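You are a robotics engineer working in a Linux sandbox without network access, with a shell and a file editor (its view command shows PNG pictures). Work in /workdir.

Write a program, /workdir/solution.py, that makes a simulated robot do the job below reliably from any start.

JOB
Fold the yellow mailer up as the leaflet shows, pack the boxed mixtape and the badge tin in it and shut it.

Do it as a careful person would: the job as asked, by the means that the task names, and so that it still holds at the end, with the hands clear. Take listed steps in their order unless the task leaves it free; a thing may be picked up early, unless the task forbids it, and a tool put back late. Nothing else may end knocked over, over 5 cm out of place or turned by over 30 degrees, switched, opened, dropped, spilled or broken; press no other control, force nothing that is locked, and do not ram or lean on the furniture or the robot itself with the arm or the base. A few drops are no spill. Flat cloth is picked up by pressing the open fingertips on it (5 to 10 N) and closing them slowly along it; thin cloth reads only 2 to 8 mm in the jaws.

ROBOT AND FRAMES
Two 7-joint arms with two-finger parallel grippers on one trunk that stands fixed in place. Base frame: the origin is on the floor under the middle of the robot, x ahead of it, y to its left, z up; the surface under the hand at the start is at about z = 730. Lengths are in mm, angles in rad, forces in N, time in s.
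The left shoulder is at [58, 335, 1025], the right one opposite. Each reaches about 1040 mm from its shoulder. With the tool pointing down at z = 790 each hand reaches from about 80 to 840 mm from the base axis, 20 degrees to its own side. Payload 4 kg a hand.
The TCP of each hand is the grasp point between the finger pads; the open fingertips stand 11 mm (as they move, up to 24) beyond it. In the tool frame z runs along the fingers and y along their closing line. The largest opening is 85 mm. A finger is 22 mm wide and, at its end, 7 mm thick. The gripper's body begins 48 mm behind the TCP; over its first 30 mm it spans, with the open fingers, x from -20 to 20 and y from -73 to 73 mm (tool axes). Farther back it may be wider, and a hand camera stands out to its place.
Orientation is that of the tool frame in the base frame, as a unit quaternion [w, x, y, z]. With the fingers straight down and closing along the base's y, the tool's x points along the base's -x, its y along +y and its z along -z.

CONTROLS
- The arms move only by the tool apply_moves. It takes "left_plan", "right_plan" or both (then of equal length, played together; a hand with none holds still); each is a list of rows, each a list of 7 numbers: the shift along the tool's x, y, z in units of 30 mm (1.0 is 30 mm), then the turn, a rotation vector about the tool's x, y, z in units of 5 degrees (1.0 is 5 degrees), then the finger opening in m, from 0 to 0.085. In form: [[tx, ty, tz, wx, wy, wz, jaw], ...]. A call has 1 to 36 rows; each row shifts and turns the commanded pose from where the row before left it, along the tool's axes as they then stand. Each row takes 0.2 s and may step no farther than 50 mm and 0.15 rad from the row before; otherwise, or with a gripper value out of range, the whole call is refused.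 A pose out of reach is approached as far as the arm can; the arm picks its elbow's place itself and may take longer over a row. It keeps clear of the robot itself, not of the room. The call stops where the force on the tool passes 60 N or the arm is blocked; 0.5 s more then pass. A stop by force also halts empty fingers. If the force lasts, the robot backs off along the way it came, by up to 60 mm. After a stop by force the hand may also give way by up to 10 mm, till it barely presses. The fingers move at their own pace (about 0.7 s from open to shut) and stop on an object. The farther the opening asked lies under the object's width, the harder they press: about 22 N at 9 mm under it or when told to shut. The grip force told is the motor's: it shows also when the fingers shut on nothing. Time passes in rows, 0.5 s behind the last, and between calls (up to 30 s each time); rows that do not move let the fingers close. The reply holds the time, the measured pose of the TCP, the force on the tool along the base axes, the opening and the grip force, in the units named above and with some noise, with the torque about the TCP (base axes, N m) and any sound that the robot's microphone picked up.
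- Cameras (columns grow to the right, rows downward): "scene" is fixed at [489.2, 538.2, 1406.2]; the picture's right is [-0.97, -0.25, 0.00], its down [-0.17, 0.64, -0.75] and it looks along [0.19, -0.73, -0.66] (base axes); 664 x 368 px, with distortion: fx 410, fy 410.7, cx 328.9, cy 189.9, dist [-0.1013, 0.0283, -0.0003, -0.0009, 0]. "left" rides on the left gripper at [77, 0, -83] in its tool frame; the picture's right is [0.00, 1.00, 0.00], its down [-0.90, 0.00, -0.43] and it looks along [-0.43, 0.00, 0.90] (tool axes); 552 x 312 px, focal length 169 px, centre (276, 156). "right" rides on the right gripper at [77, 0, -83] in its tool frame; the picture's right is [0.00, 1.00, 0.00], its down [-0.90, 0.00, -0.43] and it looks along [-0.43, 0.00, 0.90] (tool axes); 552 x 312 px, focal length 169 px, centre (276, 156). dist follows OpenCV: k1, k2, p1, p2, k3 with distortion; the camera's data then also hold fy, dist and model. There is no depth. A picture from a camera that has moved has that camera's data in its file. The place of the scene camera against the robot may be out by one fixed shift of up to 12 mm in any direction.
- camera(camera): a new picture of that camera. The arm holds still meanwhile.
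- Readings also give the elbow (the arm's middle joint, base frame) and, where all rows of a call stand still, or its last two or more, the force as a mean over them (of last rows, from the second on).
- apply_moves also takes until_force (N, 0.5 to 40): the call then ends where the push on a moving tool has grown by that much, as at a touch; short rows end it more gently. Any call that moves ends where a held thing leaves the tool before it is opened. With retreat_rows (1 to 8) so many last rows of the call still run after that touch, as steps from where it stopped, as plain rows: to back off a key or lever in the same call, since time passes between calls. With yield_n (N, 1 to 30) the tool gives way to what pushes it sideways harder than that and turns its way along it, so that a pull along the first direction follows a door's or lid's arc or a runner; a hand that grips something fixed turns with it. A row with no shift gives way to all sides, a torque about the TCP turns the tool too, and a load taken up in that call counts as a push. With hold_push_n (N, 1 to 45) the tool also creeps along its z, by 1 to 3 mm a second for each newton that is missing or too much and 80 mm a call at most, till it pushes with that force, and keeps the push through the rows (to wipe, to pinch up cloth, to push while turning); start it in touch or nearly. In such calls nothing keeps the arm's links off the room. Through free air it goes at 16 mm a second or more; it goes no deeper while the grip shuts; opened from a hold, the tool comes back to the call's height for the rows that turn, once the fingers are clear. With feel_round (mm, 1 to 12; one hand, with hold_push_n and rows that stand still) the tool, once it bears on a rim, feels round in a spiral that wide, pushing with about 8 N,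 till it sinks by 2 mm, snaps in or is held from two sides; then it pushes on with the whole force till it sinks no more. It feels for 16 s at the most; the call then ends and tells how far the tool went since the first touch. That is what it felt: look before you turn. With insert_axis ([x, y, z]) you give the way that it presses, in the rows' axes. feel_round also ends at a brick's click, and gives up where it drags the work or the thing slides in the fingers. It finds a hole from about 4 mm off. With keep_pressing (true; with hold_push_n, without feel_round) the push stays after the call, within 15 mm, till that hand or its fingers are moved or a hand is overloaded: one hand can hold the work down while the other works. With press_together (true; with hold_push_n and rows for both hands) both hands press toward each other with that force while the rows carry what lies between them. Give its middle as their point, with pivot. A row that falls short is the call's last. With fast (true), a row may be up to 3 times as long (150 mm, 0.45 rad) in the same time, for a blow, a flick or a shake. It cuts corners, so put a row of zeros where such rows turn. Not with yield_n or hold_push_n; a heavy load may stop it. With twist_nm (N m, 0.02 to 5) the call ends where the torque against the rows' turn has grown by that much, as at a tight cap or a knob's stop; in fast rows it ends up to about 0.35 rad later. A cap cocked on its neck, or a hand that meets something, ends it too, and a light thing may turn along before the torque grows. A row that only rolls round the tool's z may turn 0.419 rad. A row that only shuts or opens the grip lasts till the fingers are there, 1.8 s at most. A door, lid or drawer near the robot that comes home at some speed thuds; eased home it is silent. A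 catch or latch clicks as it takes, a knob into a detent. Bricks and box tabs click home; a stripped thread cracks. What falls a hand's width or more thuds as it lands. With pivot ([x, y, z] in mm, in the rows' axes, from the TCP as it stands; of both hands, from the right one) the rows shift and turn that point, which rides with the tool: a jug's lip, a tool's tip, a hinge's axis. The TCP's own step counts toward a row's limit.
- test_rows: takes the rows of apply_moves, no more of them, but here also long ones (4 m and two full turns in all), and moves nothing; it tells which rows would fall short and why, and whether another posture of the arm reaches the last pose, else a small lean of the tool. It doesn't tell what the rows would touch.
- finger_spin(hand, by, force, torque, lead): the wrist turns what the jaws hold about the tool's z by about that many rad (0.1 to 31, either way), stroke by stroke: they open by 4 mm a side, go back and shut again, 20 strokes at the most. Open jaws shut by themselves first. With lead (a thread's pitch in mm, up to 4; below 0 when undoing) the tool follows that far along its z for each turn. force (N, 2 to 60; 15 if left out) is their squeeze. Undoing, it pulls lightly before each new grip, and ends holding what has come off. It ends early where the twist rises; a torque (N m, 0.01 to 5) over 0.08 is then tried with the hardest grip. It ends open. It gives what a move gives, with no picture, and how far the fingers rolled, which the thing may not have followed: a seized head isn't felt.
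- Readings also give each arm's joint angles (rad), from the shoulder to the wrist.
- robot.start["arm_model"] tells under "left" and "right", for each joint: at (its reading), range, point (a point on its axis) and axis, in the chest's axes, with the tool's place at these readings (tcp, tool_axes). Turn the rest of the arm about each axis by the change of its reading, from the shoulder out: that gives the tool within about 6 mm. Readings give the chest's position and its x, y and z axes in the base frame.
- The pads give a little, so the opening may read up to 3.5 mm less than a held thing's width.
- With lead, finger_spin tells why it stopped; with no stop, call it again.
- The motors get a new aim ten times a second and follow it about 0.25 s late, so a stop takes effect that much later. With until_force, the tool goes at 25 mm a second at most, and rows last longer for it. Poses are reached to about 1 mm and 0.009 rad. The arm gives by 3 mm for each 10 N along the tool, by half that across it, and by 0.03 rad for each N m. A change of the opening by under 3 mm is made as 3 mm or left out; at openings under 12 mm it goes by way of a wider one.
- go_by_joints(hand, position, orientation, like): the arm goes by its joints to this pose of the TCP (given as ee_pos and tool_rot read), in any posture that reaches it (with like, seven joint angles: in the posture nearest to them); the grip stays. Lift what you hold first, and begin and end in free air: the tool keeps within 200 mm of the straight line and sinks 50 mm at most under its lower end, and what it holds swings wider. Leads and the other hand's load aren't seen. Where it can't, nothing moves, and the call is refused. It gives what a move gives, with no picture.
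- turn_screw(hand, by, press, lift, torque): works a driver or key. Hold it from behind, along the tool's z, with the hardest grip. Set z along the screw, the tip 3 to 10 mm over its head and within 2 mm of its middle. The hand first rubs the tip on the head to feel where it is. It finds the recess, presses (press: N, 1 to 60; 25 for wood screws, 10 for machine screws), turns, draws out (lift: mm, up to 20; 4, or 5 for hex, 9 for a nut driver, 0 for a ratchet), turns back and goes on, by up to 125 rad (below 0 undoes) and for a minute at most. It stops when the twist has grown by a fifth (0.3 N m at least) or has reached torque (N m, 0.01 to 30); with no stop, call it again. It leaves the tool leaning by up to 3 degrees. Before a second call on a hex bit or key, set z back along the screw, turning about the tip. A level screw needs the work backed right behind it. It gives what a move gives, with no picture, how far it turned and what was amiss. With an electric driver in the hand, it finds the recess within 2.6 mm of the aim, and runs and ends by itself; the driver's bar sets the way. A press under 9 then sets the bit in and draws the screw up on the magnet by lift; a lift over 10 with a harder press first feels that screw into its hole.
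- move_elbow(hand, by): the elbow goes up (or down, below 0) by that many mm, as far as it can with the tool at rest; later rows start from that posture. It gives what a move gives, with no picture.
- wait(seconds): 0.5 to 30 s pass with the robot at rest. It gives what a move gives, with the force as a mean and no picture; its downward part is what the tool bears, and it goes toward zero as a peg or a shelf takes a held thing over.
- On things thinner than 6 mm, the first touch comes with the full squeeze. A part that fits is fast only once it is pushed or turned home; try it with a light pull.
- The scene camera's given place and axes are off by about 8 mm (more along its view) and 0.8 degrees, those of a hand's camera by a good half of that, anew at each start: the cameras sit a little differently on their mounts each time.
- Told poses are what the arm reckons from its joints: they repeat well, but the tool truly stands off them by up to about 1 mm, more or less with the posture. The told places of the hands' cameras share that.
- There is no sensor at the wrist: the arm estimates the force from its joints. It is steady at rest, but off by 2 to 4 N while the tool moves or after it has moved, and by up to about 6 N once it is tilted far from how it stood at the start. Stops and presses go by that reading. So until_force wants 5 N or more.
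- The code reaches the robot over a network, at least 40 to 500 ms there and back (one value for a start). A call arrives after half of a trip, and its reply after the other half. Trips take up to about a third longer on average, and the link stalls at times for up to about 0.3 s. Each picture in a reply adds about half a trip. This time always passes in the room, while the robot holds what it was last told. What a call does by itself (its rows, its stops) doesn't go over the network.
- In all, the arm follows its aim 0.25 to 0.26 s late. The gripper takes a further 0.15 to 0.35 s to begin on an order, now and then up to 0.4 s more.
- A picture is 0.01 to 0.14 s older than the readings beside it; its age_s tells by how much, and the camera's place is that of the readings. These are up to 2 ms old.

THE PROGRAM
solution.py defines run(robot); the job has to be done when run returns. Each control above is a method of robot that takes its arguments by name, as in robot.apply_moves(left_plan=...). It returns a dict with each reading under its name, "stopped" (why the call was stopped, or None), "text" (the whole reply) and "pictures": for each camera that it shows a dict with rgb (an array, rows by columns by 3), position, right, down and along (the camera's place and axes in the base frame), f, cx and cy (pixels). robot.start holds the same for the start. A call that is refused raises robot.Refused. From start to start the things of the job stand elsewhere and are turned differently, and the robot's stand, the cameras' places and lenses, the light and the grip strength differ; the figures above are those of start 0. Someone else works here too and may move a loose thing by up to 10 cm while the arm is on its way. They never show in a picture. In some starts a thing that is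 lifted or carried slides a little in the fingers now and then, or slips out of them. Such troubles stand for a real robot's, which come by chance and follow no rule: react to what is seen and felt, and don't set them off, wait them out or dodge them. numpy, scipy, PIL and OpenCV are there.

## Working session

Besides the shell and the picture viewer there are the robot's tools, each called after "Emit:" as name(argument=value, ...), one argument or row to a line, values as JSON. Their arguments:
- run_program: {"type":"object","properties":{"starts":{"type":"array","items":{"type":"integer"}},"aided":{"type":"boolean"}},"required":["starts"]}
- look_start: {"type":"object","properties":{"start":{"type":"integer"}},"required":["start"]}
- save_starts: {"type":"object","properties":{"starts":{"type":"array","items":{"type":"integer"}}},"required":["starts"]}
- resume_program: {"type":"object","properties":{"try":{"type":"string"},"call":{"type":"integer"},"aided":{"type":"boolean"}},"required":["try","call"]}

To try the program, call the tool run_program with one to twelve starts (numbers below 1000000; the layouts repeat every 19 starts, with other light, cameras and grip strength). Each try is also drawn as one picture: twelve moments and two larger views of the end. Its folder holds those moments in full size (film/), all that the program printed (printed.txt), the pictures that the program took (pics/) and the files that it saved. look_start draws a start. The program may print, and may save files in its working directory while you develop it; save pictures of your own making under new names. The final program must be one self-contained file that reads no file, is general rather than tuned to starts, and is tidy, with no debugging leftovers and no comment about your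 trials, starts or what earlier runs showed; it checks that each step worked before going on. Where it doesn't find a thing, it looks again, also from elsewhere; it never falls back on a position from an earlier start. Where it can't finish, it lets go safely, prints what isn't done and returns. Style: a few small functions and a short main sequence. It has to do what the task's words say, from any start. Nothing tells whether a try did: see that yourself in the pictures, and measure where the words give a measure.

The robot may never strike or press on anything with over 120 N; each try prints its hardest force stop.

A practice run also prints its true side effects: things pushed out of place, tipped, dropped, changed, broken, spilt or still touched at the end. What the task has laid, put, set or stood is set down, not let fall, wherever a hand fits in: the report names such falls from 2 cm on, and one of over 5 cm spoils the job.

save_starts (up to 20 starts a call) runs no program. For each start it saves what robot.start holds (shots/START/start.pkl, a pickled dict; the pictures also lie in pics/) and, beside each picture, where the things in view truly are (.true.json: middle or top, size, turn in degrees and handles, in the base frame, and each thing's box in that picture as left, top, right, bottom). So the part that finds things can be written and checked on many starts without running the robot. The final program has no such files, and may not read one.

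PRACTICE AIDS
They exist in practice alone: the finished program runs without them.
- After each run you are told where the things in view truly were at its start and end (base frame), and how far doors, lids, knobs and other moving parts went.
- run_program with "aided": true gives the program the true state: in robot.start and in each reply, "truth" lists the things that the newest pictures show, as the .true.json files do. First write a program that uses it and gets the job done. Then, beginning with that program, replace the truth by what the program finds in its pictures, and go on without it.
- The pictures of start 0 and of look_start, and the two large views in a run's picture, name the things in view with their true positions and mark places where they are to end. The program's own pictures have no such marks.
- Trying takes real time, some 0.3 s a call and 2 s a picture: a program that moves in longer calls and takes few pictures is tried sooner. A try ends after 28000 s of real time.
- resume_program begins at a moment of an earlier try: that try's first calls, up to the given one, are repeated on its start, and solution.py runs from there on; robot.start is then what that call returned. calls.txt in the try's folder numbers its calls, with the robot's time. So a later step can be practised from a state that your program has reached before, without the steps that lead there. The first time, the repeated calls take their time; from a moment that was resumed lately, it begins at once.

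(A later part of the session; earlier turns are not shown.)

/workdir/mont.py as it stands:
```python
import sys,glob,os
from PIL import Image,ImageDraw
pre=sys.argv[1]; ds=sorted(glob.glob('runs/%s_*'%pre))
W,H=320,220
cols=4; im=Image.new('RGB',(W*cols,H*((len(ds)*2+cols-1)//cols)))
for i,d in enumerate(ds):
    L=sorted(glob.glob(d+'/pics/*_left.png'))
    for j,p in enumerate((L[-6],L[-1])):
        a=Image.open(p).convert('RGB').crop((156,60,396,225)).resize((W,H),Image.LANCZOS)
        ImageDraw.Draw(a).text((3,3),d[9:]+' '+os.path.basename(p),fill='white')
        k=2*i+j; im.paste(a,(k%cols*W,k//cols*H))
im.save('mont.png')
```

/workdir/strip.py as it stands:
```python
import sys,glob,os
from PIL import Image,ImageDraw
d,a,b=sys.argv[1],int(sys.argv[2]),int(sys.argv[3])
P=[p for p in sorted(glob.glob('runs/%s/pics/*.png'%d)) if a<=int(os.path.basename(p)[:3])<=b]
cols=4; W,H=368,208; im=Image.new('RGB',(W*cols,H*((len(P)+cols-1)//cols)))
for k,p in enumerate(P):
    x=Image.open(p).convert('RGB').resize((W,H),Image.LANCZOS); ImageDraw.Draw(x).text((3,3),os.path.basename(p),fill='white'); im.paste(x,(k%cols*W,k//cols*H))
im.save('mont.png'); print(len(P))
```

View /workdir/m416.png

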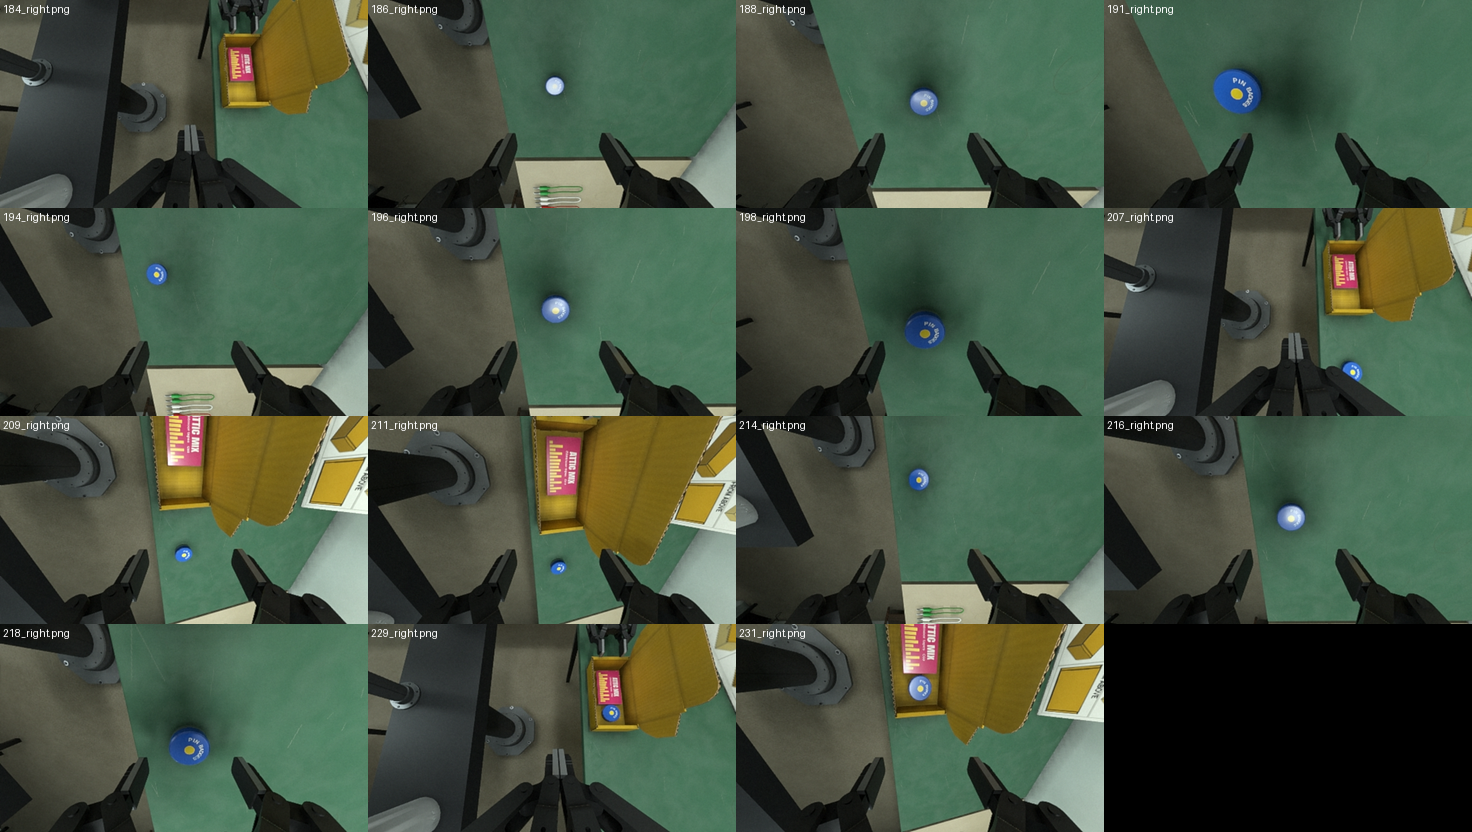

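```bash
cd /workdir; python strip.py 082_start415 155 182; cp mont.png a.png; python strip.py 082_start411 186 213; python - <<'E'
from PIL import Image
a,b=Image.open('a.png'),Image.open('mont.png'); m=Image.new('RGB',(a.width,a.height+b.height)); m.paste(a,(0,0)); m.paste(b,(0,a.height)); m.resize((m.width*3//4,m.height*3//4)).save('mont.png')
E
sed -n 165,182p runs/082_start416/calls.txt | tr '\n' ';'
```

```text
9
9
165 323.2 s camera;166 324.9 s apply_moves;167 326.7 s apply_moves;168 327.5 s apply_moves;169 329.5 s apply_moves;170 331.5 s apply_moves;171 333.1 s apply_moves;172 334.7 s apply_moves;173 334.9 s camera;174 337.4 s apply_moves;175 337.5 s camera;176 338.9 s apply_moves;177 339.0 s camera;178 340.7 s apply_moves;179 343.4 s apply_moves;180 343.6 s camera;181 345.6 s apply_moves;182 345.8 s camera;
```

View /workdir/mont.png

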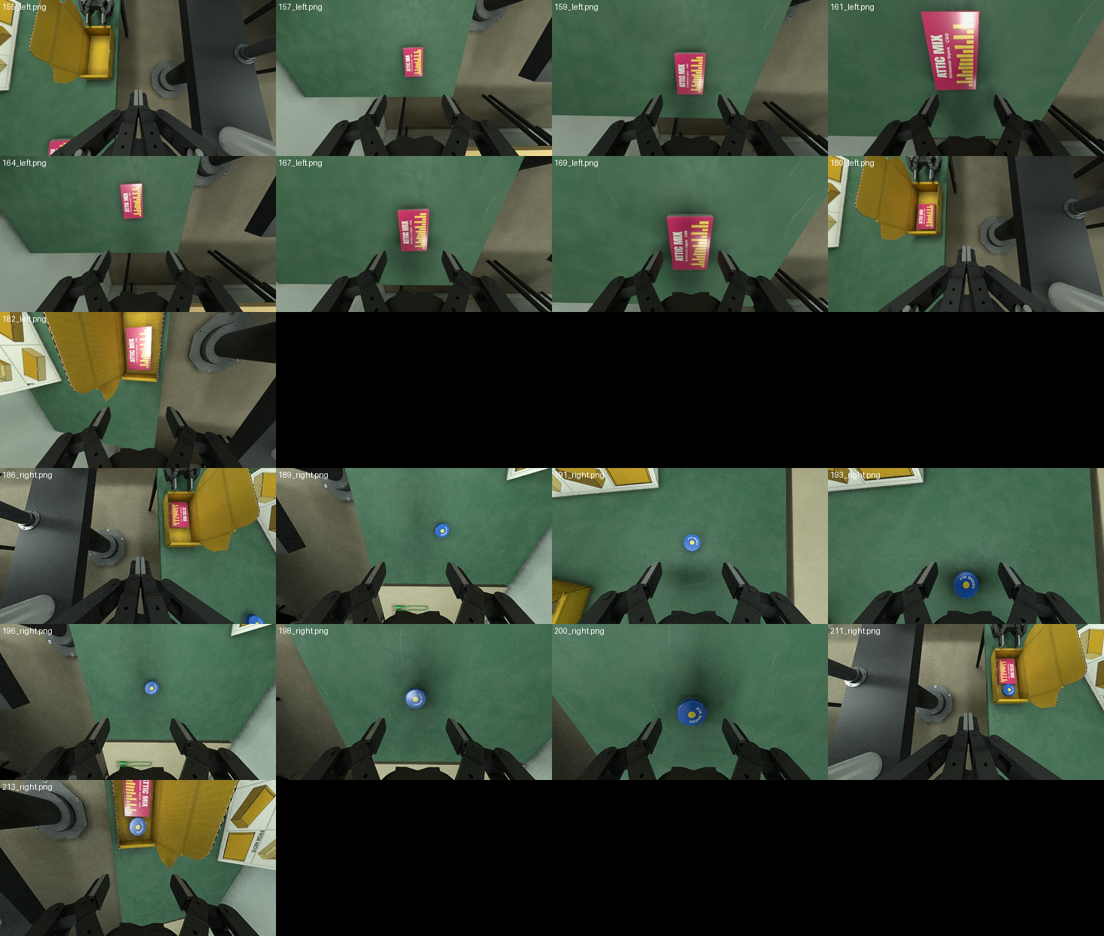

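View /workdir/runs/082_start416/film.png

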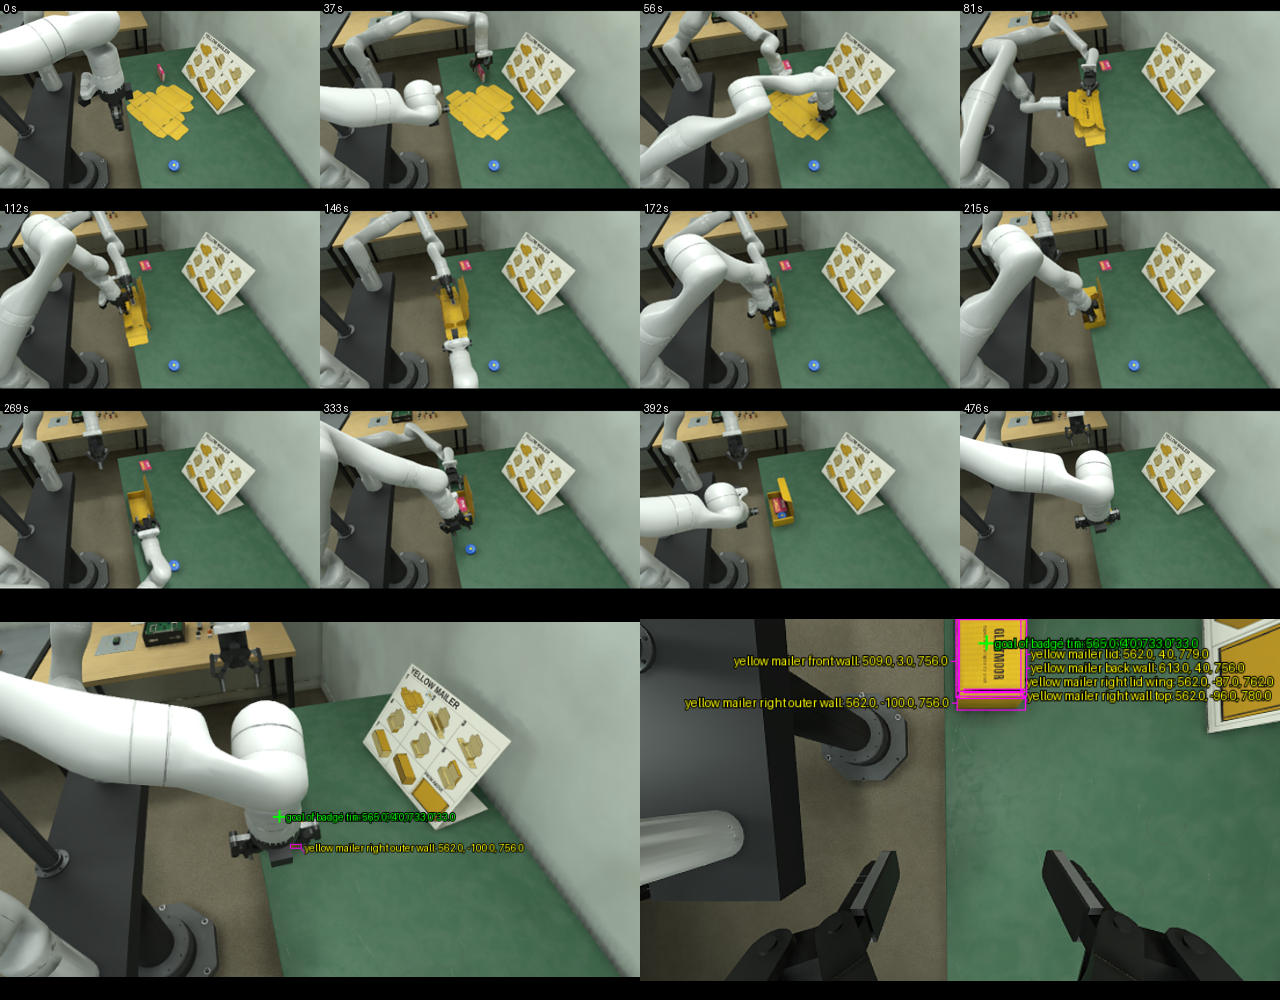

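Emit:
run_program(
  starts=[420,421,422,423,424,425,426,427,428],
)

```text
start 420: the program ran to its end; ended at 467 s after 241 calls; force stops 0; side effects: none; picture: runs/083_start420/film.png
truly, at the start (base frame, mm): yellow mailer middle [594.0, -140.0, 731.0], turned -111.0 degrees; boxed mixtape middle [813.0, 123.0, 764.0], turned -87.0 degrees; yellow mailer inside top [598.0, -141.0, 733.0], turned -111.0 degrees; badge tin middle [763.0, -424.0, 740.0], turned -53.0 degrees
truly, at the end (base frame, mm): yellow mailer inside top [570.0, 0.0, 733.0], turned -90.0 degrees; yellow mailer right wall top middle [566.0, -101.0, 780.0], turned to 92.5 degrees (shut 90.0, open 0.0); yellow mailer left wall top middle [565.0, 100.0, 780.0], turned to 92.3 degrees (shut 90.0, open 0.0); yellow mailer right outer wall middle [566.0, -104.0, 756.0], turned to 89.4 degrees (shut 90.0, open 0.0); yellow mailer left outer wall middle [565.0, 103.0, 756.0], turned to 89.4 degrees (shut 90.0, open 0.0); yellow mailer right lid wing middle [566.0, -92.0, 762.0], turned to 91.5 degrees (shut 90.0, open 0.0); yellow mailer left lid wing middle [565.0, 92.0, 762.0], turned to 89.1 degrees (shut 90.0, open 0.0); yellow mailer right inner wall middle [566.0, -97.0, 756.0], turned to 86.7 degrees (shut 90.0, open 0.0); yellow mailer lid middle [566.0, 0.0, 779.0], turned to 90.2 degrees (shut 90.0, open 0.0); yellow mailer tuck flap middle [516.0, -1.0, 757.0], turned to 89.3 degrees (shut 90.0, open 0.0); yellow mailer front wall middle [513.0, -1.0, 756.0], turned to 89.1 degrees (shut 90.0, open 0.0); yellow mailer back wall middle [617.0, 0.0, 756.0], turned to 91.3 degrees (shut 90.0, open 0.0)
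truly, parts that move: yellow mailer left front ear turns from 90 (shut) to 0 (open) degrees: -0 at the start, -62.2 to 166.1 on the way, 89.4 at the end; yellow mailer left inner wall turns from 90 (shut) to 0 (open) degrees: 0 at the start, 0 to 106.4 on the way, 86.8 at the end; yellow mailer left wall top turns from 90 (shut) to 0 (open) degrees: 0 at the start, 0 to 93.9 on the way, 92.3 at the end; yellow mailer left outer wall turns from 90 (shut) to 0 (open) degrees: 0 at the start, -0.1 to 90.6 on the way, 89.4 at the end; yellow mailer front wall turns from 90 (shut) to 0 (open) degrees: 0 at the start, -1.1 to 155.8 on the way, 89.1 at the end; yellow mailer left back ear turns from 90 (shut) to 0 (open) degrees: 0 at the start, -45.8 to 162.2 on the way, 89.5 at the end; yellow mailer right front ear turns from 90 (shut) to 0 (open) degrees: -0 at the start, -62.2 to 163.7 on the way, 89.4 at the end; yellow mailer right outer wall turns from 90 (shut) to 0 (open) degrees: 0 at the start, 0 to 90.6 on the way, 89.4 at the end

start 421: the program ran to its end; ended at 486 s after 234 calls; force stops 0; side effects: none; picture: runs/083_start421/film.png
truly, at the start (base frame, mm): yellow mailer middle [634.0, 3.0, 731.0], turned -110.0 degrees; boxed mixtape middle [691.0, 276.0, 764.0], turned -58.0 degrees; yellow mailer inside top [638.0, 2.0, 733.0], turned -110.0 degrees; badge tin middle [747.0, -341.0, 740.0], turned -85.0 degrees; yellow mailer right inner wall middle [572.0, -169.0, 731.0], turned to 0.0 degrees (shut 90.0, open 0.0); yellow mailer right wall top middle [581.0, -143.0, 731.0], turned to 0.0 degrees (shut 90.0, open 0.0); yellow mailer right front ear middle [521.0, -86.0, 731.0], turned to -0.0 degrees (shut 90.0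, open 0.0); yellow mailer right outer wall middle [591.0, -117.0, 731.0], turned to 0.0 degrees (shut 90.0, open 0.0); yellow mailer left front ear middle [605.0, 144.0, 731.0], turned to -0.0 degrees (shut 90.0, open 0.0); yellow mailer right back ear middle [664.0, -138.0, 731.0], turned to 0.0 degrees (shut 90.0, open 0.0); yellow mailer front wall middle [562.0, 29.0, 731.0], turned to 0.0 degrees (shut 90.0, open 0.0); yellow mailer left outer wall middle [678.0, 124.0, 731.0], turned to 0.0 degrees (shut 90.0, open 0.0); yellow mailer left wall top middle [687.0, 150.0, 731.0], turned to 0.0 degrees (shut 90.0, open 0.0); yellow mailer left inner wall middle [697.0, 176.0, 731.0], turned to 0.0 degrees (shut 90.0, open 0.0); yellow mailer right lid wing middle [742.0, -152.0, 731.0], turned to 0.0 degrees (shut 90.0, open 0.0); yellow mailer back wall middle [707.0, -23.0, 731.0], turned to -0.0 degrees (shut 90.0, open 0.0)
truly, at the end (base frame, mm): yellow mailer inside top [567.0, 1.0, 733.0], turned -89.0 degrees; yellow mailer left wall top middle [561.0, 101.0, 780.0], turned to 91.4 degrees (shut 90.0, open 0.0); yellow mailer right wall top middle [564.0, -99.0, 780.0], turned to 92.7 degrees (shut 90.0, open 0.0); yellow mailer left outer wall middle [561.0, 104.0, 756.0], turned to 89.4 degrees (shut 90.0, open 0.0); yellow mailer right outer wall middle [564.0, -103.0, 756.0], turned to 89.4 degrees (shut 90.0, open 0.0); yellow mailer left lid wing middle [561.0, 93.0, 762.0], turned to 89.5 degrees (shut 90.0, open 0.0); yellow mailer right lid wing middle [563.0, -91.0, 762.0], turned to 89.5 degrees (shut 90.0, open 0.0); yellow mailer right inner wall middle [564.0, -96.0, 756.0], turned to 86.4 degrees (shut 90.0, open 0.0); yellow mailer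 lid middle [563.0, 1.0, 779.0], turned to 89.8 degrees (shut 90.0, open 0.0); yellow mailer tuck flap middle [513.0, 0.0, 757.0], turned to 89.8 degrees (shut 90.0, open 0.0); yellow mailer front wall middle [510.0, 0.0, 756.0], turned to 89.0 degrees (shut 90.0, open 0.0); yellow mailer back wall middle [614.0, 2.0, 756.0], turned to 91.5 degrees (shut 90.0, open 0.0)
truly, parts that move: yellow mailer right inner wall turns from 90 (shut) to 0 (open) degrees: 0 at the start, 0 to 108.9 on the way, 86.4 at the end; yellow mailer right wall top turns from 90 (shut) to 0 (open) degrees: 0 at the start, -0.1 to 94.2 on the way, 92.7 at the end; yellow mailer right front ear turns from 90 (shut) to 0 (open) degrees: -0 at the start, -66.1 to 165.1 on the way, 89.4 at the end; yellow mailer right outer wall turns from 90 (shut) to 0 (open) degrees: 0 at the start, 0 to 90.6 on the way, 89.4 at the end; yellow mailer left front ear turns from 90 (shut) to 0 (open) degrees: -0 at the start, -66.1 to 166.8 on the way, 89.4 at the end; yellow mailer right back ear turns from 90 (shut) to 0 (open) degrees: 0 at the start, -52.6 to 160.9 on the way, 89.5 at the end; yellow mailer front wall turns from 90 (shut) to 0 (open) degrees: 0 at the start, -0.9 to 157 on the way, 89 at the end; yellow mailer left outer wall turns from 90 (shut) to 0 (open) degrees: 0 at the start, 0 to 90.6 on the way, 89.4 at the end

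start 422: the program ran to its end; ended at 495 s after 226 calls; force stops 0; side effects: none; picture: runs/083_start422/film.png
truly, at the start (base frame, mm): yellow mailer middle [619.0, -1.0, 731.0], turned -93.0 degrees; boxed mixtape middle [876.0, 204.0, 764.0], turned -106.0 degrees; yellow mailer inside top [623.0, -2.0, 733.0], turned -93.0 degrees; badge tin middle [735.0, -231.0, 740.0], turned -75.0 degrees; yellow mailer right front ear middle [538.0, -120.0, 731.0], turned to -0.0 degrees (shut 90.0, open 0.0); yellow mailer right inner wall middle [610.0, -184.0, 731.0], turned to 0.0 degrees (shut 90.0, open 0.0); yellow mailer right wall top middle [612.0, -157.0, 731.0], turned to 0.0 degrees (shut 90.0, open 0.0); yellow mailer right outer wall middle [613.0, -129.0, 731.0], turned to 0.0 degrees (shut 90.0, open 0.0); yellow mailer right back ear middle [689.0, -127.0, 731.0], turned to 0.0 degrees (shut 90.0, open 0.0); yellow mailer front wall middle [542.0, 2.0, 731.0], turned to 0.0 degrees (shut 90.0, open 0.0); yellow mailer right lid wing middle [767.0, -118.0, 731.0], turned to 0.0 degrees (shut 90.0, open 0.0); yellow mailer back wall middle [696.0, -5.0, 731.0], turned to -0.0 degrees (shut 90.0, open 0.0)
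truly, at the end (base frame, mm): yellow mailer inside top [570.0, 0.0, 733.0], turned -89.0 degrees; yellow mailer left wall top middle [565.0, 100.0, 780.0], turned to 91.8 degrees (shut 90.0, open 0.0); yellow mailer right wall top middle [567.0, -100.0, 780.0], turned to 92.3 degrees (shut 90.0, open 0.0); yellow mailer left outer wall middle [565.0, 104.0, 756.0], turned to 89.4 degrees (shut 90.0, open 0.0); yellow mailer right outer wall middle [567.0, -103.0, 756.0], turned to 89.4 degrees (shut 90.0, open 0.0); yellow mailer left lid wing middle [565.0, 93.0, 761.0], turned to 89.1 degrees (shut 90.0, open 0.0); yellow mailer right lid wing middle [567.0, -92.0, 761.0], turned to 89.2 degrees (shut 90.0, open 0.0); yellow mailer right inner wall middle [567.0, -96.0, 756.0], turned to 86.8 degrees (shut 90.0, open 0.0); yellow mailer lid middle [566.0, 0.0, 778.0], turned to 91.1 degrees (shut 90.0, open 0.0); yellow mailer front wall middle [513.0, 0.0, 756.0], turned to 89.1 degrees (shut 90.0, open 0.0); yellow mailer back wall middle [618.0, 1.0, 756.0], turned to 91.4 degrees (shut 90.0, open 0.0)
truly, parts that move: yellow mailer right front ear turns from 90 (shut) to 0 (open) degrees: -0 at the start, -68.2 to 165.9 on the way, 89.4 at the end; yellow mailer right inner wall turns from 90 (shut) to 0 (open) degrees: 0 at the start, 0 to 109.6 on the way, 86.8 at the end; yellow mailer right wall top turns from 90 (shut) to 0 (open) degrees: 0 at the start, -0.1 to 93.8 on the way, 92.3 at the end; yellow mailer right outer wall turns from 90 (shut) to 0 (open) degrees: 0 at the start, 0 to 90.6 on the way, 89.4 at the end; yellow mailer right back ear turns from 90 (shut) to 0 (open) degrees: 0 at the start, -50.8 to 159.7 on the way, 89.5 at the end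; yellow mailer front wall turns from 90 (shut) to 0 (open) degrees: 0 at the start, -1.2 to 157.6 on the way, 89.1 at the end; yellow mailer right lid wing turns from 90 (shut) to 0 (open) degrees: 0 at the start, 0 to 168 on the way, 89.2 at the end; yellow mailer back wall turns from 90 (shut) to 0 (open) degrees: -0 at the start, -0.4 to 152.3 on the way, 91.4 at the end

start 423: the program ran to its end; ended at 432 s after 240 calls; force stops 0; side effects: none; picture: runs/083_start423/film.png
truly, at the start (base frame, mm): yellow mailer middle [609.0, -90.0, 731.0], turned -86.0 degrees; boxed mixtape middle [705.0, 257.0, 764.0], turned -105.0 degrees; yellow mailer inside top [613.0, -90.0, 733.0], turned -86.0 degrees; badge tin middle [773.0, -296.0, 740.0], turned -113.0 degrees; yellow mailer left inner wall middle [597.0, 93.0, 731.0], turned to 0.0 degrees (shut 90.0, open 0.0); yellow mailer left wall top middle [599.0, 65.0, 731.0], turned to 0.0 degrees (shut 90.0, open 0.0); yellow mailer left front ear middle [525.0, 27.0, 731.0], turned to -0.0 degrees (shut 90.0, open 0.0); yellow mailer left outer wall middle [600.0, 38.0, 731.0], turned to 0.0 degrees (shut 90.0, open 0.0); yellow mailer left back ear middle [676.0, 37.0, 731.0], turned to 0.0 degrees (shut 90.0, open 0.0); yellow mailer right front ear middle [543.0, -218.0, 731.0], turned to -0.0 degrees (shut 90.0, open 0.0); yellow mailer front wall middle [533.0, -96.0, 731.0], turned to 0.0 degrees (shut 90.0, open 0.0); yellow mailer right wall top middle [620.0, -246.0, 731.0], turned to 0.0 degrees (shut 90.0, open 0.0); yellow mailer right inner wall middle [622.0, -273.0, 731.0], turned to 0.0 degrees (shut 90.0, open 0.0); yellow mailer right outer wall middle [618.0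, -218.0, 731.0], turned to 0.0 degrees (shut 90.0, open 0.0); yellow mailer left lid wing middle [755.0, 30.0, 731.0], turned to 0.0 degrees (shut 90.0, open 0.0); yellow mailer back wall middle [686.0, -85.0, 731.0], turned to -0.0 degrees (shut 90.0, open 0.0)
truly, at the end (base frame, mm): yellow mailer inside top [566.0, -1.0, 733.0], turned -89.0 degrees; yellow mailer left wall top middle [559.0, 99.0, 780.0], turned to 92.0 degrees (shut 90.0, open 0.0); yellow mailer right wall top middle [564.0, -101.0, 780.0], turned to 92.5 degrees (shut 90.0, open 0.0); yellow mailer left outer wall middle [559.0, 103.0, 756.0], turned to 89.4 degrees (shut 90.0, open 0.0); yellow mailer right outer wall middle [564.0, -104.0, 756.0], turned to 89.4 degrees (shut 90.0, open 0.0); yellow mailer left lid wing middle [559.0, 92.0, 761.0], turned to 88.7 degrees (shut 90.0, open 0.0); yellow mailer right lid wing middle [564.0, -93.0, 761.0], turned to 89.8 degrees (shut 90.0, open 0.0); yellow mailer left inner wall middle [559.0, 96.0, 756.0], turned to 87.1 degrees (shut 90.0, open 0.0); yellow mailer right inner wall middle [564.0, -97.0, 756.0], turned to 86.7 degrees (shut 90.0, open 0.0); yellow mailer lid middle [562.0, -1.0, 778.0], turned to 91.0 degrees (shut 90.0, open 0.0); yellow mailer front wall middle [509.0, -2.0, 756.0], turned to 89.0 degrees (shut 90.0, open 0.0); yellow mailer back wall middle [614.0, 1.0, 756.0], turned to 91.5 degrees (shut 90.0, open 0.0)
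truly, parts that move: yellow mailer left inner wall turns from 90 (shut) to 0 (open) degrees: 0 at the start, 0 to 109.7 on the way, 87.1 at the end; yellow mailer left wall top turns from 90 (shut) to 0 (open) degrees: 0 at the start, 0 to 93.8 on the way, 92 at the end; yellow mailer left front ear turns from 90 (shut) to 0 (open) degrees: -0 at the start, -61.4 to 165.8 on the way, 89.4 at the end; yellow mailer left outer wall turns from 90 (shut) to 0 (open) degrees: 0 at the start, 0 to 90.5 on the way, 89.4 at the end; yellow mailer left back ear turns from 90 (shut) to 0 (open) degrees: 0 at the start, -46.3 to 163.7 on the way, 89.5 at the end; yellow mailer right front ear turns from 90 (shut) to 0 (open) degrees: -0 at the start, -61.4 to 166.1 on the way, 89.5 at the end; yellow mailer front wall turns from 90 (shut) to 0 (open) degrees: 0 at the start, -0.8 to 155.6 on the way, 89 at the end; yellow mailer right wall top turns from 90 (shut) to 0 (open) degrees: 0 at the start, 0 to 94 on the way, 92.5 at the end

start 424: the program ran to its end; ended at 442 s after 236 calls; force stops 0; side effects: none; picture: runs/083_start424/film.png
truly, at the start (base frame, mm): yellow mailer middle [587.0, 86.0, 731.0], turned -81.0 degrees; boxed mixtape middle [788.0, 279.0, 764.0], turned -55.0 degrees; yellow mailer inside top [591.0, 87.0, 733.0], turned -81.0 degrees; badge tin middle [688.0, -223.0, 740.0], turned -74.0 degrees
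truly, at the end (base frame, mm): yellow mailer inside top [567.0, 0.0, 733.0], turned -90.0 degrees; yellow mailer right wall top middle [563.0, -100.0, 780.0], turned to 92.5 degrees (shut 90.0, open 0.0); yellow mailer left wall top middle [563.0, 100.0, 780.0], turned to 92.3 degrees (shut 90.0, open 0.0); yellow mailer right outer wall middle [563.0, -103.0, 756.0], turned to 89.4 degrees (shut 90.0, open 0.0); yellow mailer left outer wall middle [563.0, 104.0, 756.0], turned to 89.4 degrees (shut 90.0, open 0.0); yellow mailer right lid wing middle [562.0, -92.0, 762.0], turned to 90.6 degrees (shut 90.0, open 0.0); yellow mailer left lid wing middle [563.0, 91.0, 762.0], turned to 91.9 degrees (shut 90.0, open 0.0); yellow mailer right inner wall middle [563.0, -96.0, 756.0], turned to 86.7 degrees (shut 90.0, open 0.0); yellow mailer lid middle [563.0, 0.0, 779.0], turned to 89.9 degrees (shut 90.0, open 0.0); yellow mailer tuck flap middle [513.0, 0.0, 757.0], turned to 89.6 degrees (shut 90.0, open 0.0); yellow mailer front wall middle [510.0, 0.0, 756.0], turned to 89.0 degrees (shut 90.0, open 0.0); yellow mailer back wall middle [615.0, 0.0, 756.0], turned to 91.4 degrees (shut 90.0, open 0.0)
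truly, parts that move: yellow mailer left front ear turns from 90 (shut) to 0 (open) degrees: -0 at the start, -65.6 to 166.9 on the way, 89.4 at the end; yellow mailer left outer wall turns from 90 (shut) to 0 (open) degrees: 0 at the start, -0.1 to 90.5 on the way, 89.4 at the end; yellow mailer left wall top turns from 90 (shut) to 0 (open) degrees: 0 at the start, 0 to 93.9 on the way, 92.3 at the end; yellow mailer left inner wall turns from 90 (shut) to 0 (open) degrees: 0 at the start, 0 to 110.6 on the way, 86.9 at the end; yellow mailer front wall turns from 90 (shut) to 0 (open) degrees: 0 at the start, -1 to 156.9 on the way, 89 at the end; yellow mailer left back ear turns from 90 (shut) to 0 (open) degrees: 0 at the start, -46.7 to 161.2 on the way, 89.5 at the end; yellow mailer back wall turns from 90 (shut) to 0 (open) degrees: -0 at the start, -0.5 to 152.1 on the way, 91.4 at the end; yellow mailer left lid wing turns from 90 (shut) to 0 (open) degrees: 0 at the start, -1.7 to 172 on the way, 91.9 at the end

start 425: the program ran to its end; ended at 446 s after 229 calls; force stops 0; side effects: none; picture: runs/083_start425/film.png
truly, at the start (base frame, mm): yellow mailer middle [625.0, -74.0, 731.0], turned -111.0 degrees; boxed mixtape middle [701.0, 240.0, 764.0], turned -92.0 degrees; yellow mailer inside top [629.0, -76.0, 733.0], turned -111.0 degrees; badge tin middle [713.0, -391.0, 740.0], turned -114.0 degrees; yellow mailer left front ear middle [597.0, 67.0, 731.0], turned to -0.0 degrees (shut 90.0, open 0.0); yellow mailer right inner wall middle [561.0, -246.0, 731.0], turned to 0.0 degrees (shut 90.0, open 0.0); yellow mailer right front ear middle [511.0, -162.0, 731.0], turned to -0.0 degrees (shut 90.0, open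 0.0); yellow mailer right wall top middle [571.0, -220.0, 731.0], turned to 0.0 degrees (shut 90.0, open 0.0); yellow mailer left wall top middle [680.0, 72.0, 731.0], turned to 0.0 degrees (shut 90.0, open 0.0); yellow mailer left outer wall middle [670.0, 46.0, 731.0], turned to 0.0 degrees (shut 90.0, open 0.0); yellow mailer left inner wall middle [689.0, 97.0, 731.0], turned to 0.0 degrees (shut 90.0, open 0.0); yellow mailer right outer wall middle [580.0, -194.0, 731.0], turned to 0.0 degrees (shut 90.0, open 0.0); yellow mailer front wall middle [553.0, -47.0, 731.0], turned to 0.0 degrees (shut 90.0, open 0.0); yellow mailer right back ear middle [653.0, -215.0, 731.0], turned to 0.0 degrees (shut 90.0, open 0.0); yellow mailer left back ear middle [739.0, 14.0, 731.0], turned to 0.0 degrees (shut 90.0, open 0.0); yellow mailer right lid wing middle [731.0, -231.0, 731.0], turned to 0.0 degrees (shut 90.0, open 0.0)
truly, at the end (base frame, mm): yellow mailer inside top [564.0, 0.0, 733.0], turned -90.0 degrees; yellow mailer left wall top middle [560.0, 100.0, 780.0], turned to 91.4 degrees (shut 90.0, open 0.0); yellow mailer right wall top middle [560.0, -101.0, 780.0], turned to 92.4 degrees (shut 90.0, open 0.0); yellow mailer left outer wall middle [560.0, 103.0, 756.0], turned to 89.4 degrees (shut 90.0, open 0.0); yellow mailer right outer wall middle [560.0, -104.0, 756.0], turned to 89.4 degrees (shut 90.0, open 0.0); yellow mailer right lid wing middle [560.0, -93.0, 761.0], turned to 89.8 degrees (shut 90.0, open 0.0); yellow mailer left lid wing middle [560.0, 91.0, 761.0], turned to 91.8 degrees (shut 90.0, open 0.0); yellow mailer right inner wall middle [560.0, -97.0, 756.0], turned to 86.8 degrees (shut 90.0, open 0.0); yellow mailer lid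 middle [560.0, 0.0, 778.0], turned to 90.9 degrees (shut 90.0, open 0.0); yellow mailer front wall middle [507.0, -1.0, 756.0], turned to 89.0 degrees (shut 90.0, open 0.0); yellow mailer back wall middle [612.0, 0.0, 756.0], turned to 91.4 degrees (shut 90.0, open 0.0)
truly, parts that move: yellow mailer left front ear turns from 90 (shut) to 0 (open) degrees: -0 at the start, -68 to 168.5 on the way, 89.4 at the end; yellow mailer right inner wall turns from 90 (shut) to 0 (open) degrees: 0 at the start, 0 to 110.1 on the way, 86.8 at the end; yellow mailer right front ear turns from 90 (shut) to 0 (open) degrees: -0 at the start, -68 to 165.7 on the way, 89.4 at the end; yellow mailer right wall top turns from 90 (shut) to 0 (open) degrees: 0 at the start, -0.1 to 93.9 on the way, 92.4 at the end; yellow mailer left wall top turns from 90 (shut) to 0 (open) degrees: 0 at the start, 0 to 93.6 on the way, 91.4 at the end; yellow mailer left outer wall turns from 90 (shut) to 0 (open) degrees: 0 at the start, 0 to 90.5 on the way, 89.4 at the end; yellow mailer left inner wall turns from 90 (shut) to 0 (open) degrees: 0 at the start, 0 to 110.5 on the way, 87.8 at the end; yellow mailer right outer wall turns from 90 (shut) to 0 (open) degrees: 0 at the start, 0 to 90.6 on the way, 89.4 at the end

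start 426: the program ran to its end; ended at 423 s after 229 calls; force stops 0; side effects: none; picture: runs/083_start426/film.png
truly, at the start (base frame, mm): yellow mailer middle [603.0, -83.0, 731.0], turned -104.0 degrees; boxed mixtape middle [728.0, 287.0, 764.0], turned -72.0 degrees; yellow mailer inside top [607.0, -84.0, 733.0], turned -104.0 degrees; badge tin middle [664.0, -338.0, 740.0], turned -65.0 degrees; yellow mailer right front ear middle [500.0, -184.0, 731.0], turned to -0.0 degrees (shut 90.0, open 0.0); yellow mailer right wall top middle [566.0, -235.0, 731.0], turned to 0.0 degrees (shut 90.0, open 0.0); yellow mailer right outer wall middle [573.0, -208.0, 731.0], turned to 0.0 degrees (shut 90.0, open 0.0); yellow mailer right inner wall middle [560.0, -261.0, 731.0], turned to 0.0 degrees (shut 90.0, open 0.0); yellow mailer left front ear middle [558.0, 54.0, 731.0], turned to -0.0 degrees (shut 90.0, open 0.0); yellow mailer left inner wall middle [646.0, 95.0, 731.0], turned to 0.0 degrees (shut 90.0, open 0.0); yellow mailer right back ear middle [647.0, -220.0, 731.0], turned to 0.0 degrees (shut 90.0, open 0.0); yellow mailer front wall middle [528.0, -65.0, 731.0], turned to 0.0 degrees (shut 90.0, open 0.0); yellow mailer left wall top middle [640.0, 68.0, 731.0], turned to 0.0 degrees (shut 90.0, open 0.0); yellow mailer left outer wall middle [633.0, 41.0, 731.0], turned to 0.0 degrees (shut 90.0, open 0.0); yellow mailer back wall middle [678.0, -101.0, 731.0], turned to -0.0 degrees (shut 90.0, open 0.0); yellow mailer right lid wing middle [726.0, -226.0, 731.0], turned to 0.0 degrees (shut 90.0, open 0.0)
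truly, at the end (base frame, mm): yellow mailer inside top [570.0, 0.0, 733.0], turned -89.0 degrees; yellow mailer left wall top middle [564.0, 100.0, 780.0], turned to 92.2 degrees (shut 90.0, open 0.0); yellow mailer right wall top middle [567.0, -100.0, 780.0], turned to 92.3 degrees (shut 90.0, open 0.0); yellow mailer left outer wall middle [564.0, 104.0, 756.0], turned to 89.4 degrees (shut 90.0, open 0.0); yellow mailer right outer wall middle [567.0, -103.0, 756.0], turned to 89.4 degrees (shut 90.0, open 0.0); yellow mailer left lid wing middle [564.0, 91.0, 761.0], turned to 92.0 degrees (shut 90.0, open 0.0); yellow mailer right lid wing middle [567.0, -92.0, 761.0], turned to 90.7 degrees (shut 90.0, open 0.0); yellow mailer right inner wall middle [567.0, -96.0, 756.0], turned to 86.9 degrees (shut 90.0, open 0.0); yellow mailer lid middle [566.0, 0.0, 778.0], turned to 91.1 degrees (shut 90.0, open 0.0); yellow mailer front wall middle [513.0, -1.0, 756.0], turned to 89.1 degrees (shut 90.0, open 0.0); yellow mailer back wall middle [618.0, 1.0, 756.0], turned to 91.4 degrees (shut 90.0, open 0.0)
truly, parts that move: yellow mailer right front ear turns from 90 (shut) to 0 (open) degrees: -0 at the start, -58 to 162.8 on the way, 89.4 at the end; yellow mailer right wall top turns from 90 (shut) to 0 (open) degrees: 0 at the start, -0.1 to 93.7 on the way, 92.3 at the end; yellow mailer right outer wall turns from 90 (shut) to 0 (open) degrees: 0 at the start, 0 to 90.6 on the way, 89.4 at the end; yellow mailer right inner wall turns from 90 (shut) to 0 (open) degrees: 0 at the start, 0 to 107.9 on the way, 86.9 at the end; yellow mailer left front ear turns from 90 (shut) to 0 (open) degrees: -0 at the start, -58 to 167.3 on the way, 89.4 at the end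; yellow mailer left inner wall turns from 90 (shut) to 0 (open) degrees: 0 at the start, 0 to 109.9 on the way, 86.9 at the end; yellow mailer right back ear turns from 90 (shut) to 0 (open) degrees: 0 at the start, -51.5 to 162.1 on the way, 89.5 at the end; yellow mailer front wall turns from 90 (shut) to 0 (open) degrees: 0 at the start, -0.9 to 154.5 on the way, 89.1 at the end

start 427: the program ran to its end; ended at 490 s after 231 calls; force stops 0; side effects: none; picture: runs/083_start427/film.png
truly, at the start (base frame, mm): yellow mailer middle [605.0, 106.0, 731.0], turned -59.0 degrees; boxed mixtape middle [720.0, 364.0, 764.0], turned -123.0 degrees; yellow mailer inside top [608.0, 108.0, 733.0], turned -59.0 degrees; badge tin middle [741.0, -243.0, 740.0], turned -72.0 degrees
truly, at the end (base frame, mm): yellow mailer inside top [568.0, 3.0, 733.0], turned -90.0 degrees; yellow mailer left wall top middle [563.0, 103.0, 780.0], turned to 93.3 degrees (shut 90.0, open 0.0); yellow mailer right wall top middle [564.0, -98.0, 780.0], turned to 92.5 degrees (shut 90.0, open 0.0); yellow mailer left outer wall middle [563.0, 106.0, 756.0], turned to 89.4 degrees (shut 90.0, open 0.0); yellow mailer left lid wing middle [563.0, 95.0, 761.0], turned to 89.6 degrees (shut 90.0, open 0.0); yellow mailer right outer wall middle [564.0, -101.0, 756.0], turned to 89.4 degrees (shut 90.0, open 0.0); yellow mailer right lid wing middle [564.0, -90.0, 761.0], turned to 88.5 degrees (shut 90.0, open 0.0); yellow mailer right inner wall middle [564.0, -94.0, 756.0], turned to 86.7 degrees (shut 90.0, open 0.0); yellow mailer lid middle [564.0, 3.0, 779.0], turned to 90.5 degrees (shut 90.0, open 0.0); yellow mailer tuck flap middle [514.0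, 2.0, 756.0], turned to 89.0 degrees (shut 90.0, open 0.0); yellow mailer front wall middle [511.0, 2.0, 756.0], turned to 89.2 degrees (shut 90.0, open 0.0); yellow mailer back wall middle [615.0, 3.0, 756.0], turned to 91.3 degrees (shut 90.0, open 0.0)
truly, parts that move: yellow mailer left front ear turns from 90 (shut) to 0 (open) degrees: -0 at the start, -59.8 to 167 on the way, 89.4 at the end; yellow mailer left outer wall turns from 90 (shut) to 0 (open) degrees: 0 at the start, -0.1 to 90.5 on the way, 89.4 at the end; yellow mailer left wall top turns from 90 (shut) to 0 (open) degrees: 0 at the start, 0 to 95.1 on the way, 93.3 at the end; yellow mailer left inner wall turns from 90 (shut) to 0 (open) degrees: 0 at the start, 0 to 110.3 on the way, 85.8 at the end; yellow mailer front wall turns from 90 (shut) to 0 (open) degrees: 0 at the start, -0.8 to 155.1 on the way, 89.2 at the end; yellow mailer left back ear turns from 90 (shut) to 0 (open) degrees: 0 at the start, -47 to 161.9 on the way, 89.5 at the end; yellow mailer back wall turns from 90 (shut) to 0 (open) degrees: -0 at the start, -0.4 to 152.5 on the way, 91.3 at the end; yellow mailer left lid wing turns from 90 (shut) to 0 (open) degrees: 0 at the start, -2.1 to 165.6 on the way, 89.6 at the end

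start 428: the program ran to its end; ended at 440 s after 242 calls; force stops 0; side effects: none; picture: runs/083_start428/film.png
truly, at the start (base frame, mm): yellow mailer middle [597.0, -98.0, 731.0], turned -87.0 degrees; boxed mixtape middle [690.0, 230.0, 764.0], turned -59.0 degrees; yellow mailer inside top [601.0, -97.0, 733.0], turned -87.0 degrees; badge tin middle [811.0, -270.0, 740.0], turned -78.0 degrees; yellow mailer right front ear middle [529.0, -224.0, 731.0], turned to -0.0 degrees (shut 90.0, open 0.0); yellow mailer right wall top middle [606.0, -253.0, 731.0], turned to 0.0 degrees (shut 90.0, open 0.0); yellow mailer right outer wall middle [605.0, -225.0, 731.0], turned to 0.0 degrees (shut 90.0, open 0.0); yellow mailer right inner wall middle [608.0, -281.0, 731.0], turned to 0.0 degrees (shut 90.0, open 0.0); yellow mailer front wall middle [521.0, -102.0, 731.0], turned to 0.0 degrees (shut 90.0, open 0.0); yellow mailer right back ear middle [680.0, -216.0, 731.0], turned to 0.0 degrees (shut 90.0, open 0.0); yellow mailer back wall middle [674.0, -93.0, 731.0], turned to -0.0 degrees (shut 90.0, open 0.0); yellow mailer left front ear middle [515.0, 20.0, 731.0], turned to -0.0 degrees (shut 90.0, open 0.0); yellow mailer right lid wing middle [757.0, -198.0, 731.0], turned to 0.0 degrees (shut 90.0, open 0.0); yellow mailer left outer wall middle [590.0, 30.0, 731.0], turned to 0.0 degrees (shut 90.0, open 0.0); yellow mailer lid middle [749.0, -89.0, 731.0], turned to -0.0 degrees (shut 90.0, open 0.0); yellow mailer left wall top middle [588.0, 58.0, 731.0], turned to 0.0 degrees (shut 90.0, open 0.0)
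truly, at the end (base frame, mm): yellow mailer inside top [565.0, 0.0, 733.0], turned -89.0 degrees; yellow mailer left wall top middle [559.0, 100.0, 780.0], turned to 91.8 degrees (shut 90.0, open 0.0); yellow mailer right wall top middle [563.0, -100.0, 780.0], turned to 92.5 degrees (shut 90.0, open 0.0); yellow mailer left outer wall middle [559.0, 104.0, 756.0], turned to 89.4 degrees (shut 90.0, open 0.0); yellow mailer right outer wall middle [563.0, -103.0, 756.0], turned to 89.4 degrees (shut 90.0, open 0.0); yellow mailer right lid wing middle [563.0, -92.0, 761.0], turned to 88.4 degrees (shut 90.0, open 0.0); yellow mailer left lid wing middle [559.0, 92.0, 761.0], turned to 90.7 degrees (shut 90.0, open 0.0); yellow mailer left inner wall middle [559.0, 96.0, 756.0], turned to 87.3 degrees (shut 90.0, open 0.0); yellow mailer right inner wall middle [563.0, -96.0, 756.0], turned to 86.9 degrees (shut 90.0, open 0.0); yellow mailer lid middle [562.0, 0.0, 779.0], turned to 90.8 degrees (shut 90.0, open 0.0); yellow mailer front wall middle [508.0, -1.0, 756.0], turned to 89.2 degrees (shut 90.0, open 0.0); yellow mailer back wall middle [613.0, 1.0, 756.0], turned to 91.3 degrees (shut 90.0, open 0.0)
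truly, parts that move: yellow mailer right front ear turns from 90 (shut) to 0 (open) degrees: -0 at the start, -62.2 to 165.6 on the way, 89.4 at the end; yellow mailer right wall top turns from 90 (shut) to 0 (open) degrees: 0 at the start, 0 to 93.8 on the way, 92.5 at the end; yellow mailer right outer wall turns from 90 (shut) to 0 (open) degrees: 0 at the start, 0 to 90.6 on the way, 89.4 at the end; yellow mailer right inner wall turns from 90 (shut) to 0 (open) degrees: 0 at the start, 0 to 106.6 on the way, 86.9 at the end; yellow mailer front wall turns from 90 (shut) to 0 (open) degrees: 0 at the start, -1 to 155.8 on the way, 89.2 at the end; yellow mailer right back ear turns from 90 (shut) to 0 (open) degrees: 0 at the start, -51 to 159.2 on the way, 89.5 at the end; yellow mailer back wall turns from 90 (shut) to 0 (open) degrees: -0 at the start, -0.5 to 152.4 on the way, 91.3 at the end; yellow mailer left front ear turns from 90 (shut) to 0 (open) degrees: -0 at the start, -62.2 to 166.3 on the way, 89.4 at the end
```

```bash
cd /workdir; cat runs/083_*/printed.txt | wc -c; md5sum solution.py final_b.py runs/083_start428/solution.py; python mont.py 083; for d in runs/083_*; do echo ${d#runs/083_} $(ls $d/pics/*.png | xargs -n1 basename | sed 's/.png//;s/_left/l/;s/_right/r/' | awk '$1+0<50 || ($1+0>145 && $1+0<232)' | tail -n +10 | tr '\n' ' '); done
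```

```text
0
ec970d82b249aa97e522bf0fc6c287db  solution.py
ec970d82b249aa97e522bf0fc6c287db  final_b.py
ec970d82b249aa97e522bf0fc6c287db  runs/083_start428/solution.py
start420 018l 020l 034l 037l 038r 044l 045r 149l 150r 156l 158l 160l 162l 173l 175l 178l 179r 185r 187r 189r 191r 199r 201r 203r 214r 216r 219l 220r 231l
start421 017l 019l 034l 036l 037r 044l 045r 146r 155l 156r 161l 164l 166l 168l 179l 181l 184l 185r 191r 193r 195r 197r 208r 210r 213l 214r 225l 226r
start422 018l 020l 031l 034l 035r 041l 042r 146l 147r 153l 155l 157l 159l 171l 173l 176l 177r 182r 185r 187r 189r 200r 202r 205l 206r 217l 218r 230l 231r
start423 017l 019l 033l 035l 037r 043l 044r 149l 150r 155l 157l 160l 162l 173l 175l 178l 179r 185r 187r 189r 191r 199r 201r 203r 214r 216r 219l 220r 231l
start424 018l 020l 034l 036l 037r 044l 045r 148l 149r 154l 156l 158l 160l 171l 174l 177l 178r 183r 185r 187r 190r 193r 195r 197r 208r 210r 213l 214r 225l 226r
start425 017l 019l 033l 036l 037r 043l 044r 149l 150r 155l 157l 159l 162l 173l 175l 178l 179r 185r 187r 189r 191r 202r 204r 207l 208r 219l 220r
start426 017l 019l 033l 036l 037r 043l 044r 149l 150r 155l 157l 159l 162l 173l 175l 178l 179r 185r 187r 189r 191r 202r 204r 207l 208r 219l 220r
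start427 018l 020l 035l 037l 038r 045l 046r 152l 153r 158l 160l 162l 165l 176l 178l 181l 182r 187r 190r 192r 194r 205r 207r 210l 211r 222l 223r
start428 017l 019l 033l 036l 037r 043l 044r 150l 151r 157l 159l 161l 163l 174l 176l 180l 181r 186r 188r 190r 193r 200r 202r 204r 215r 217r 221l 222r
```

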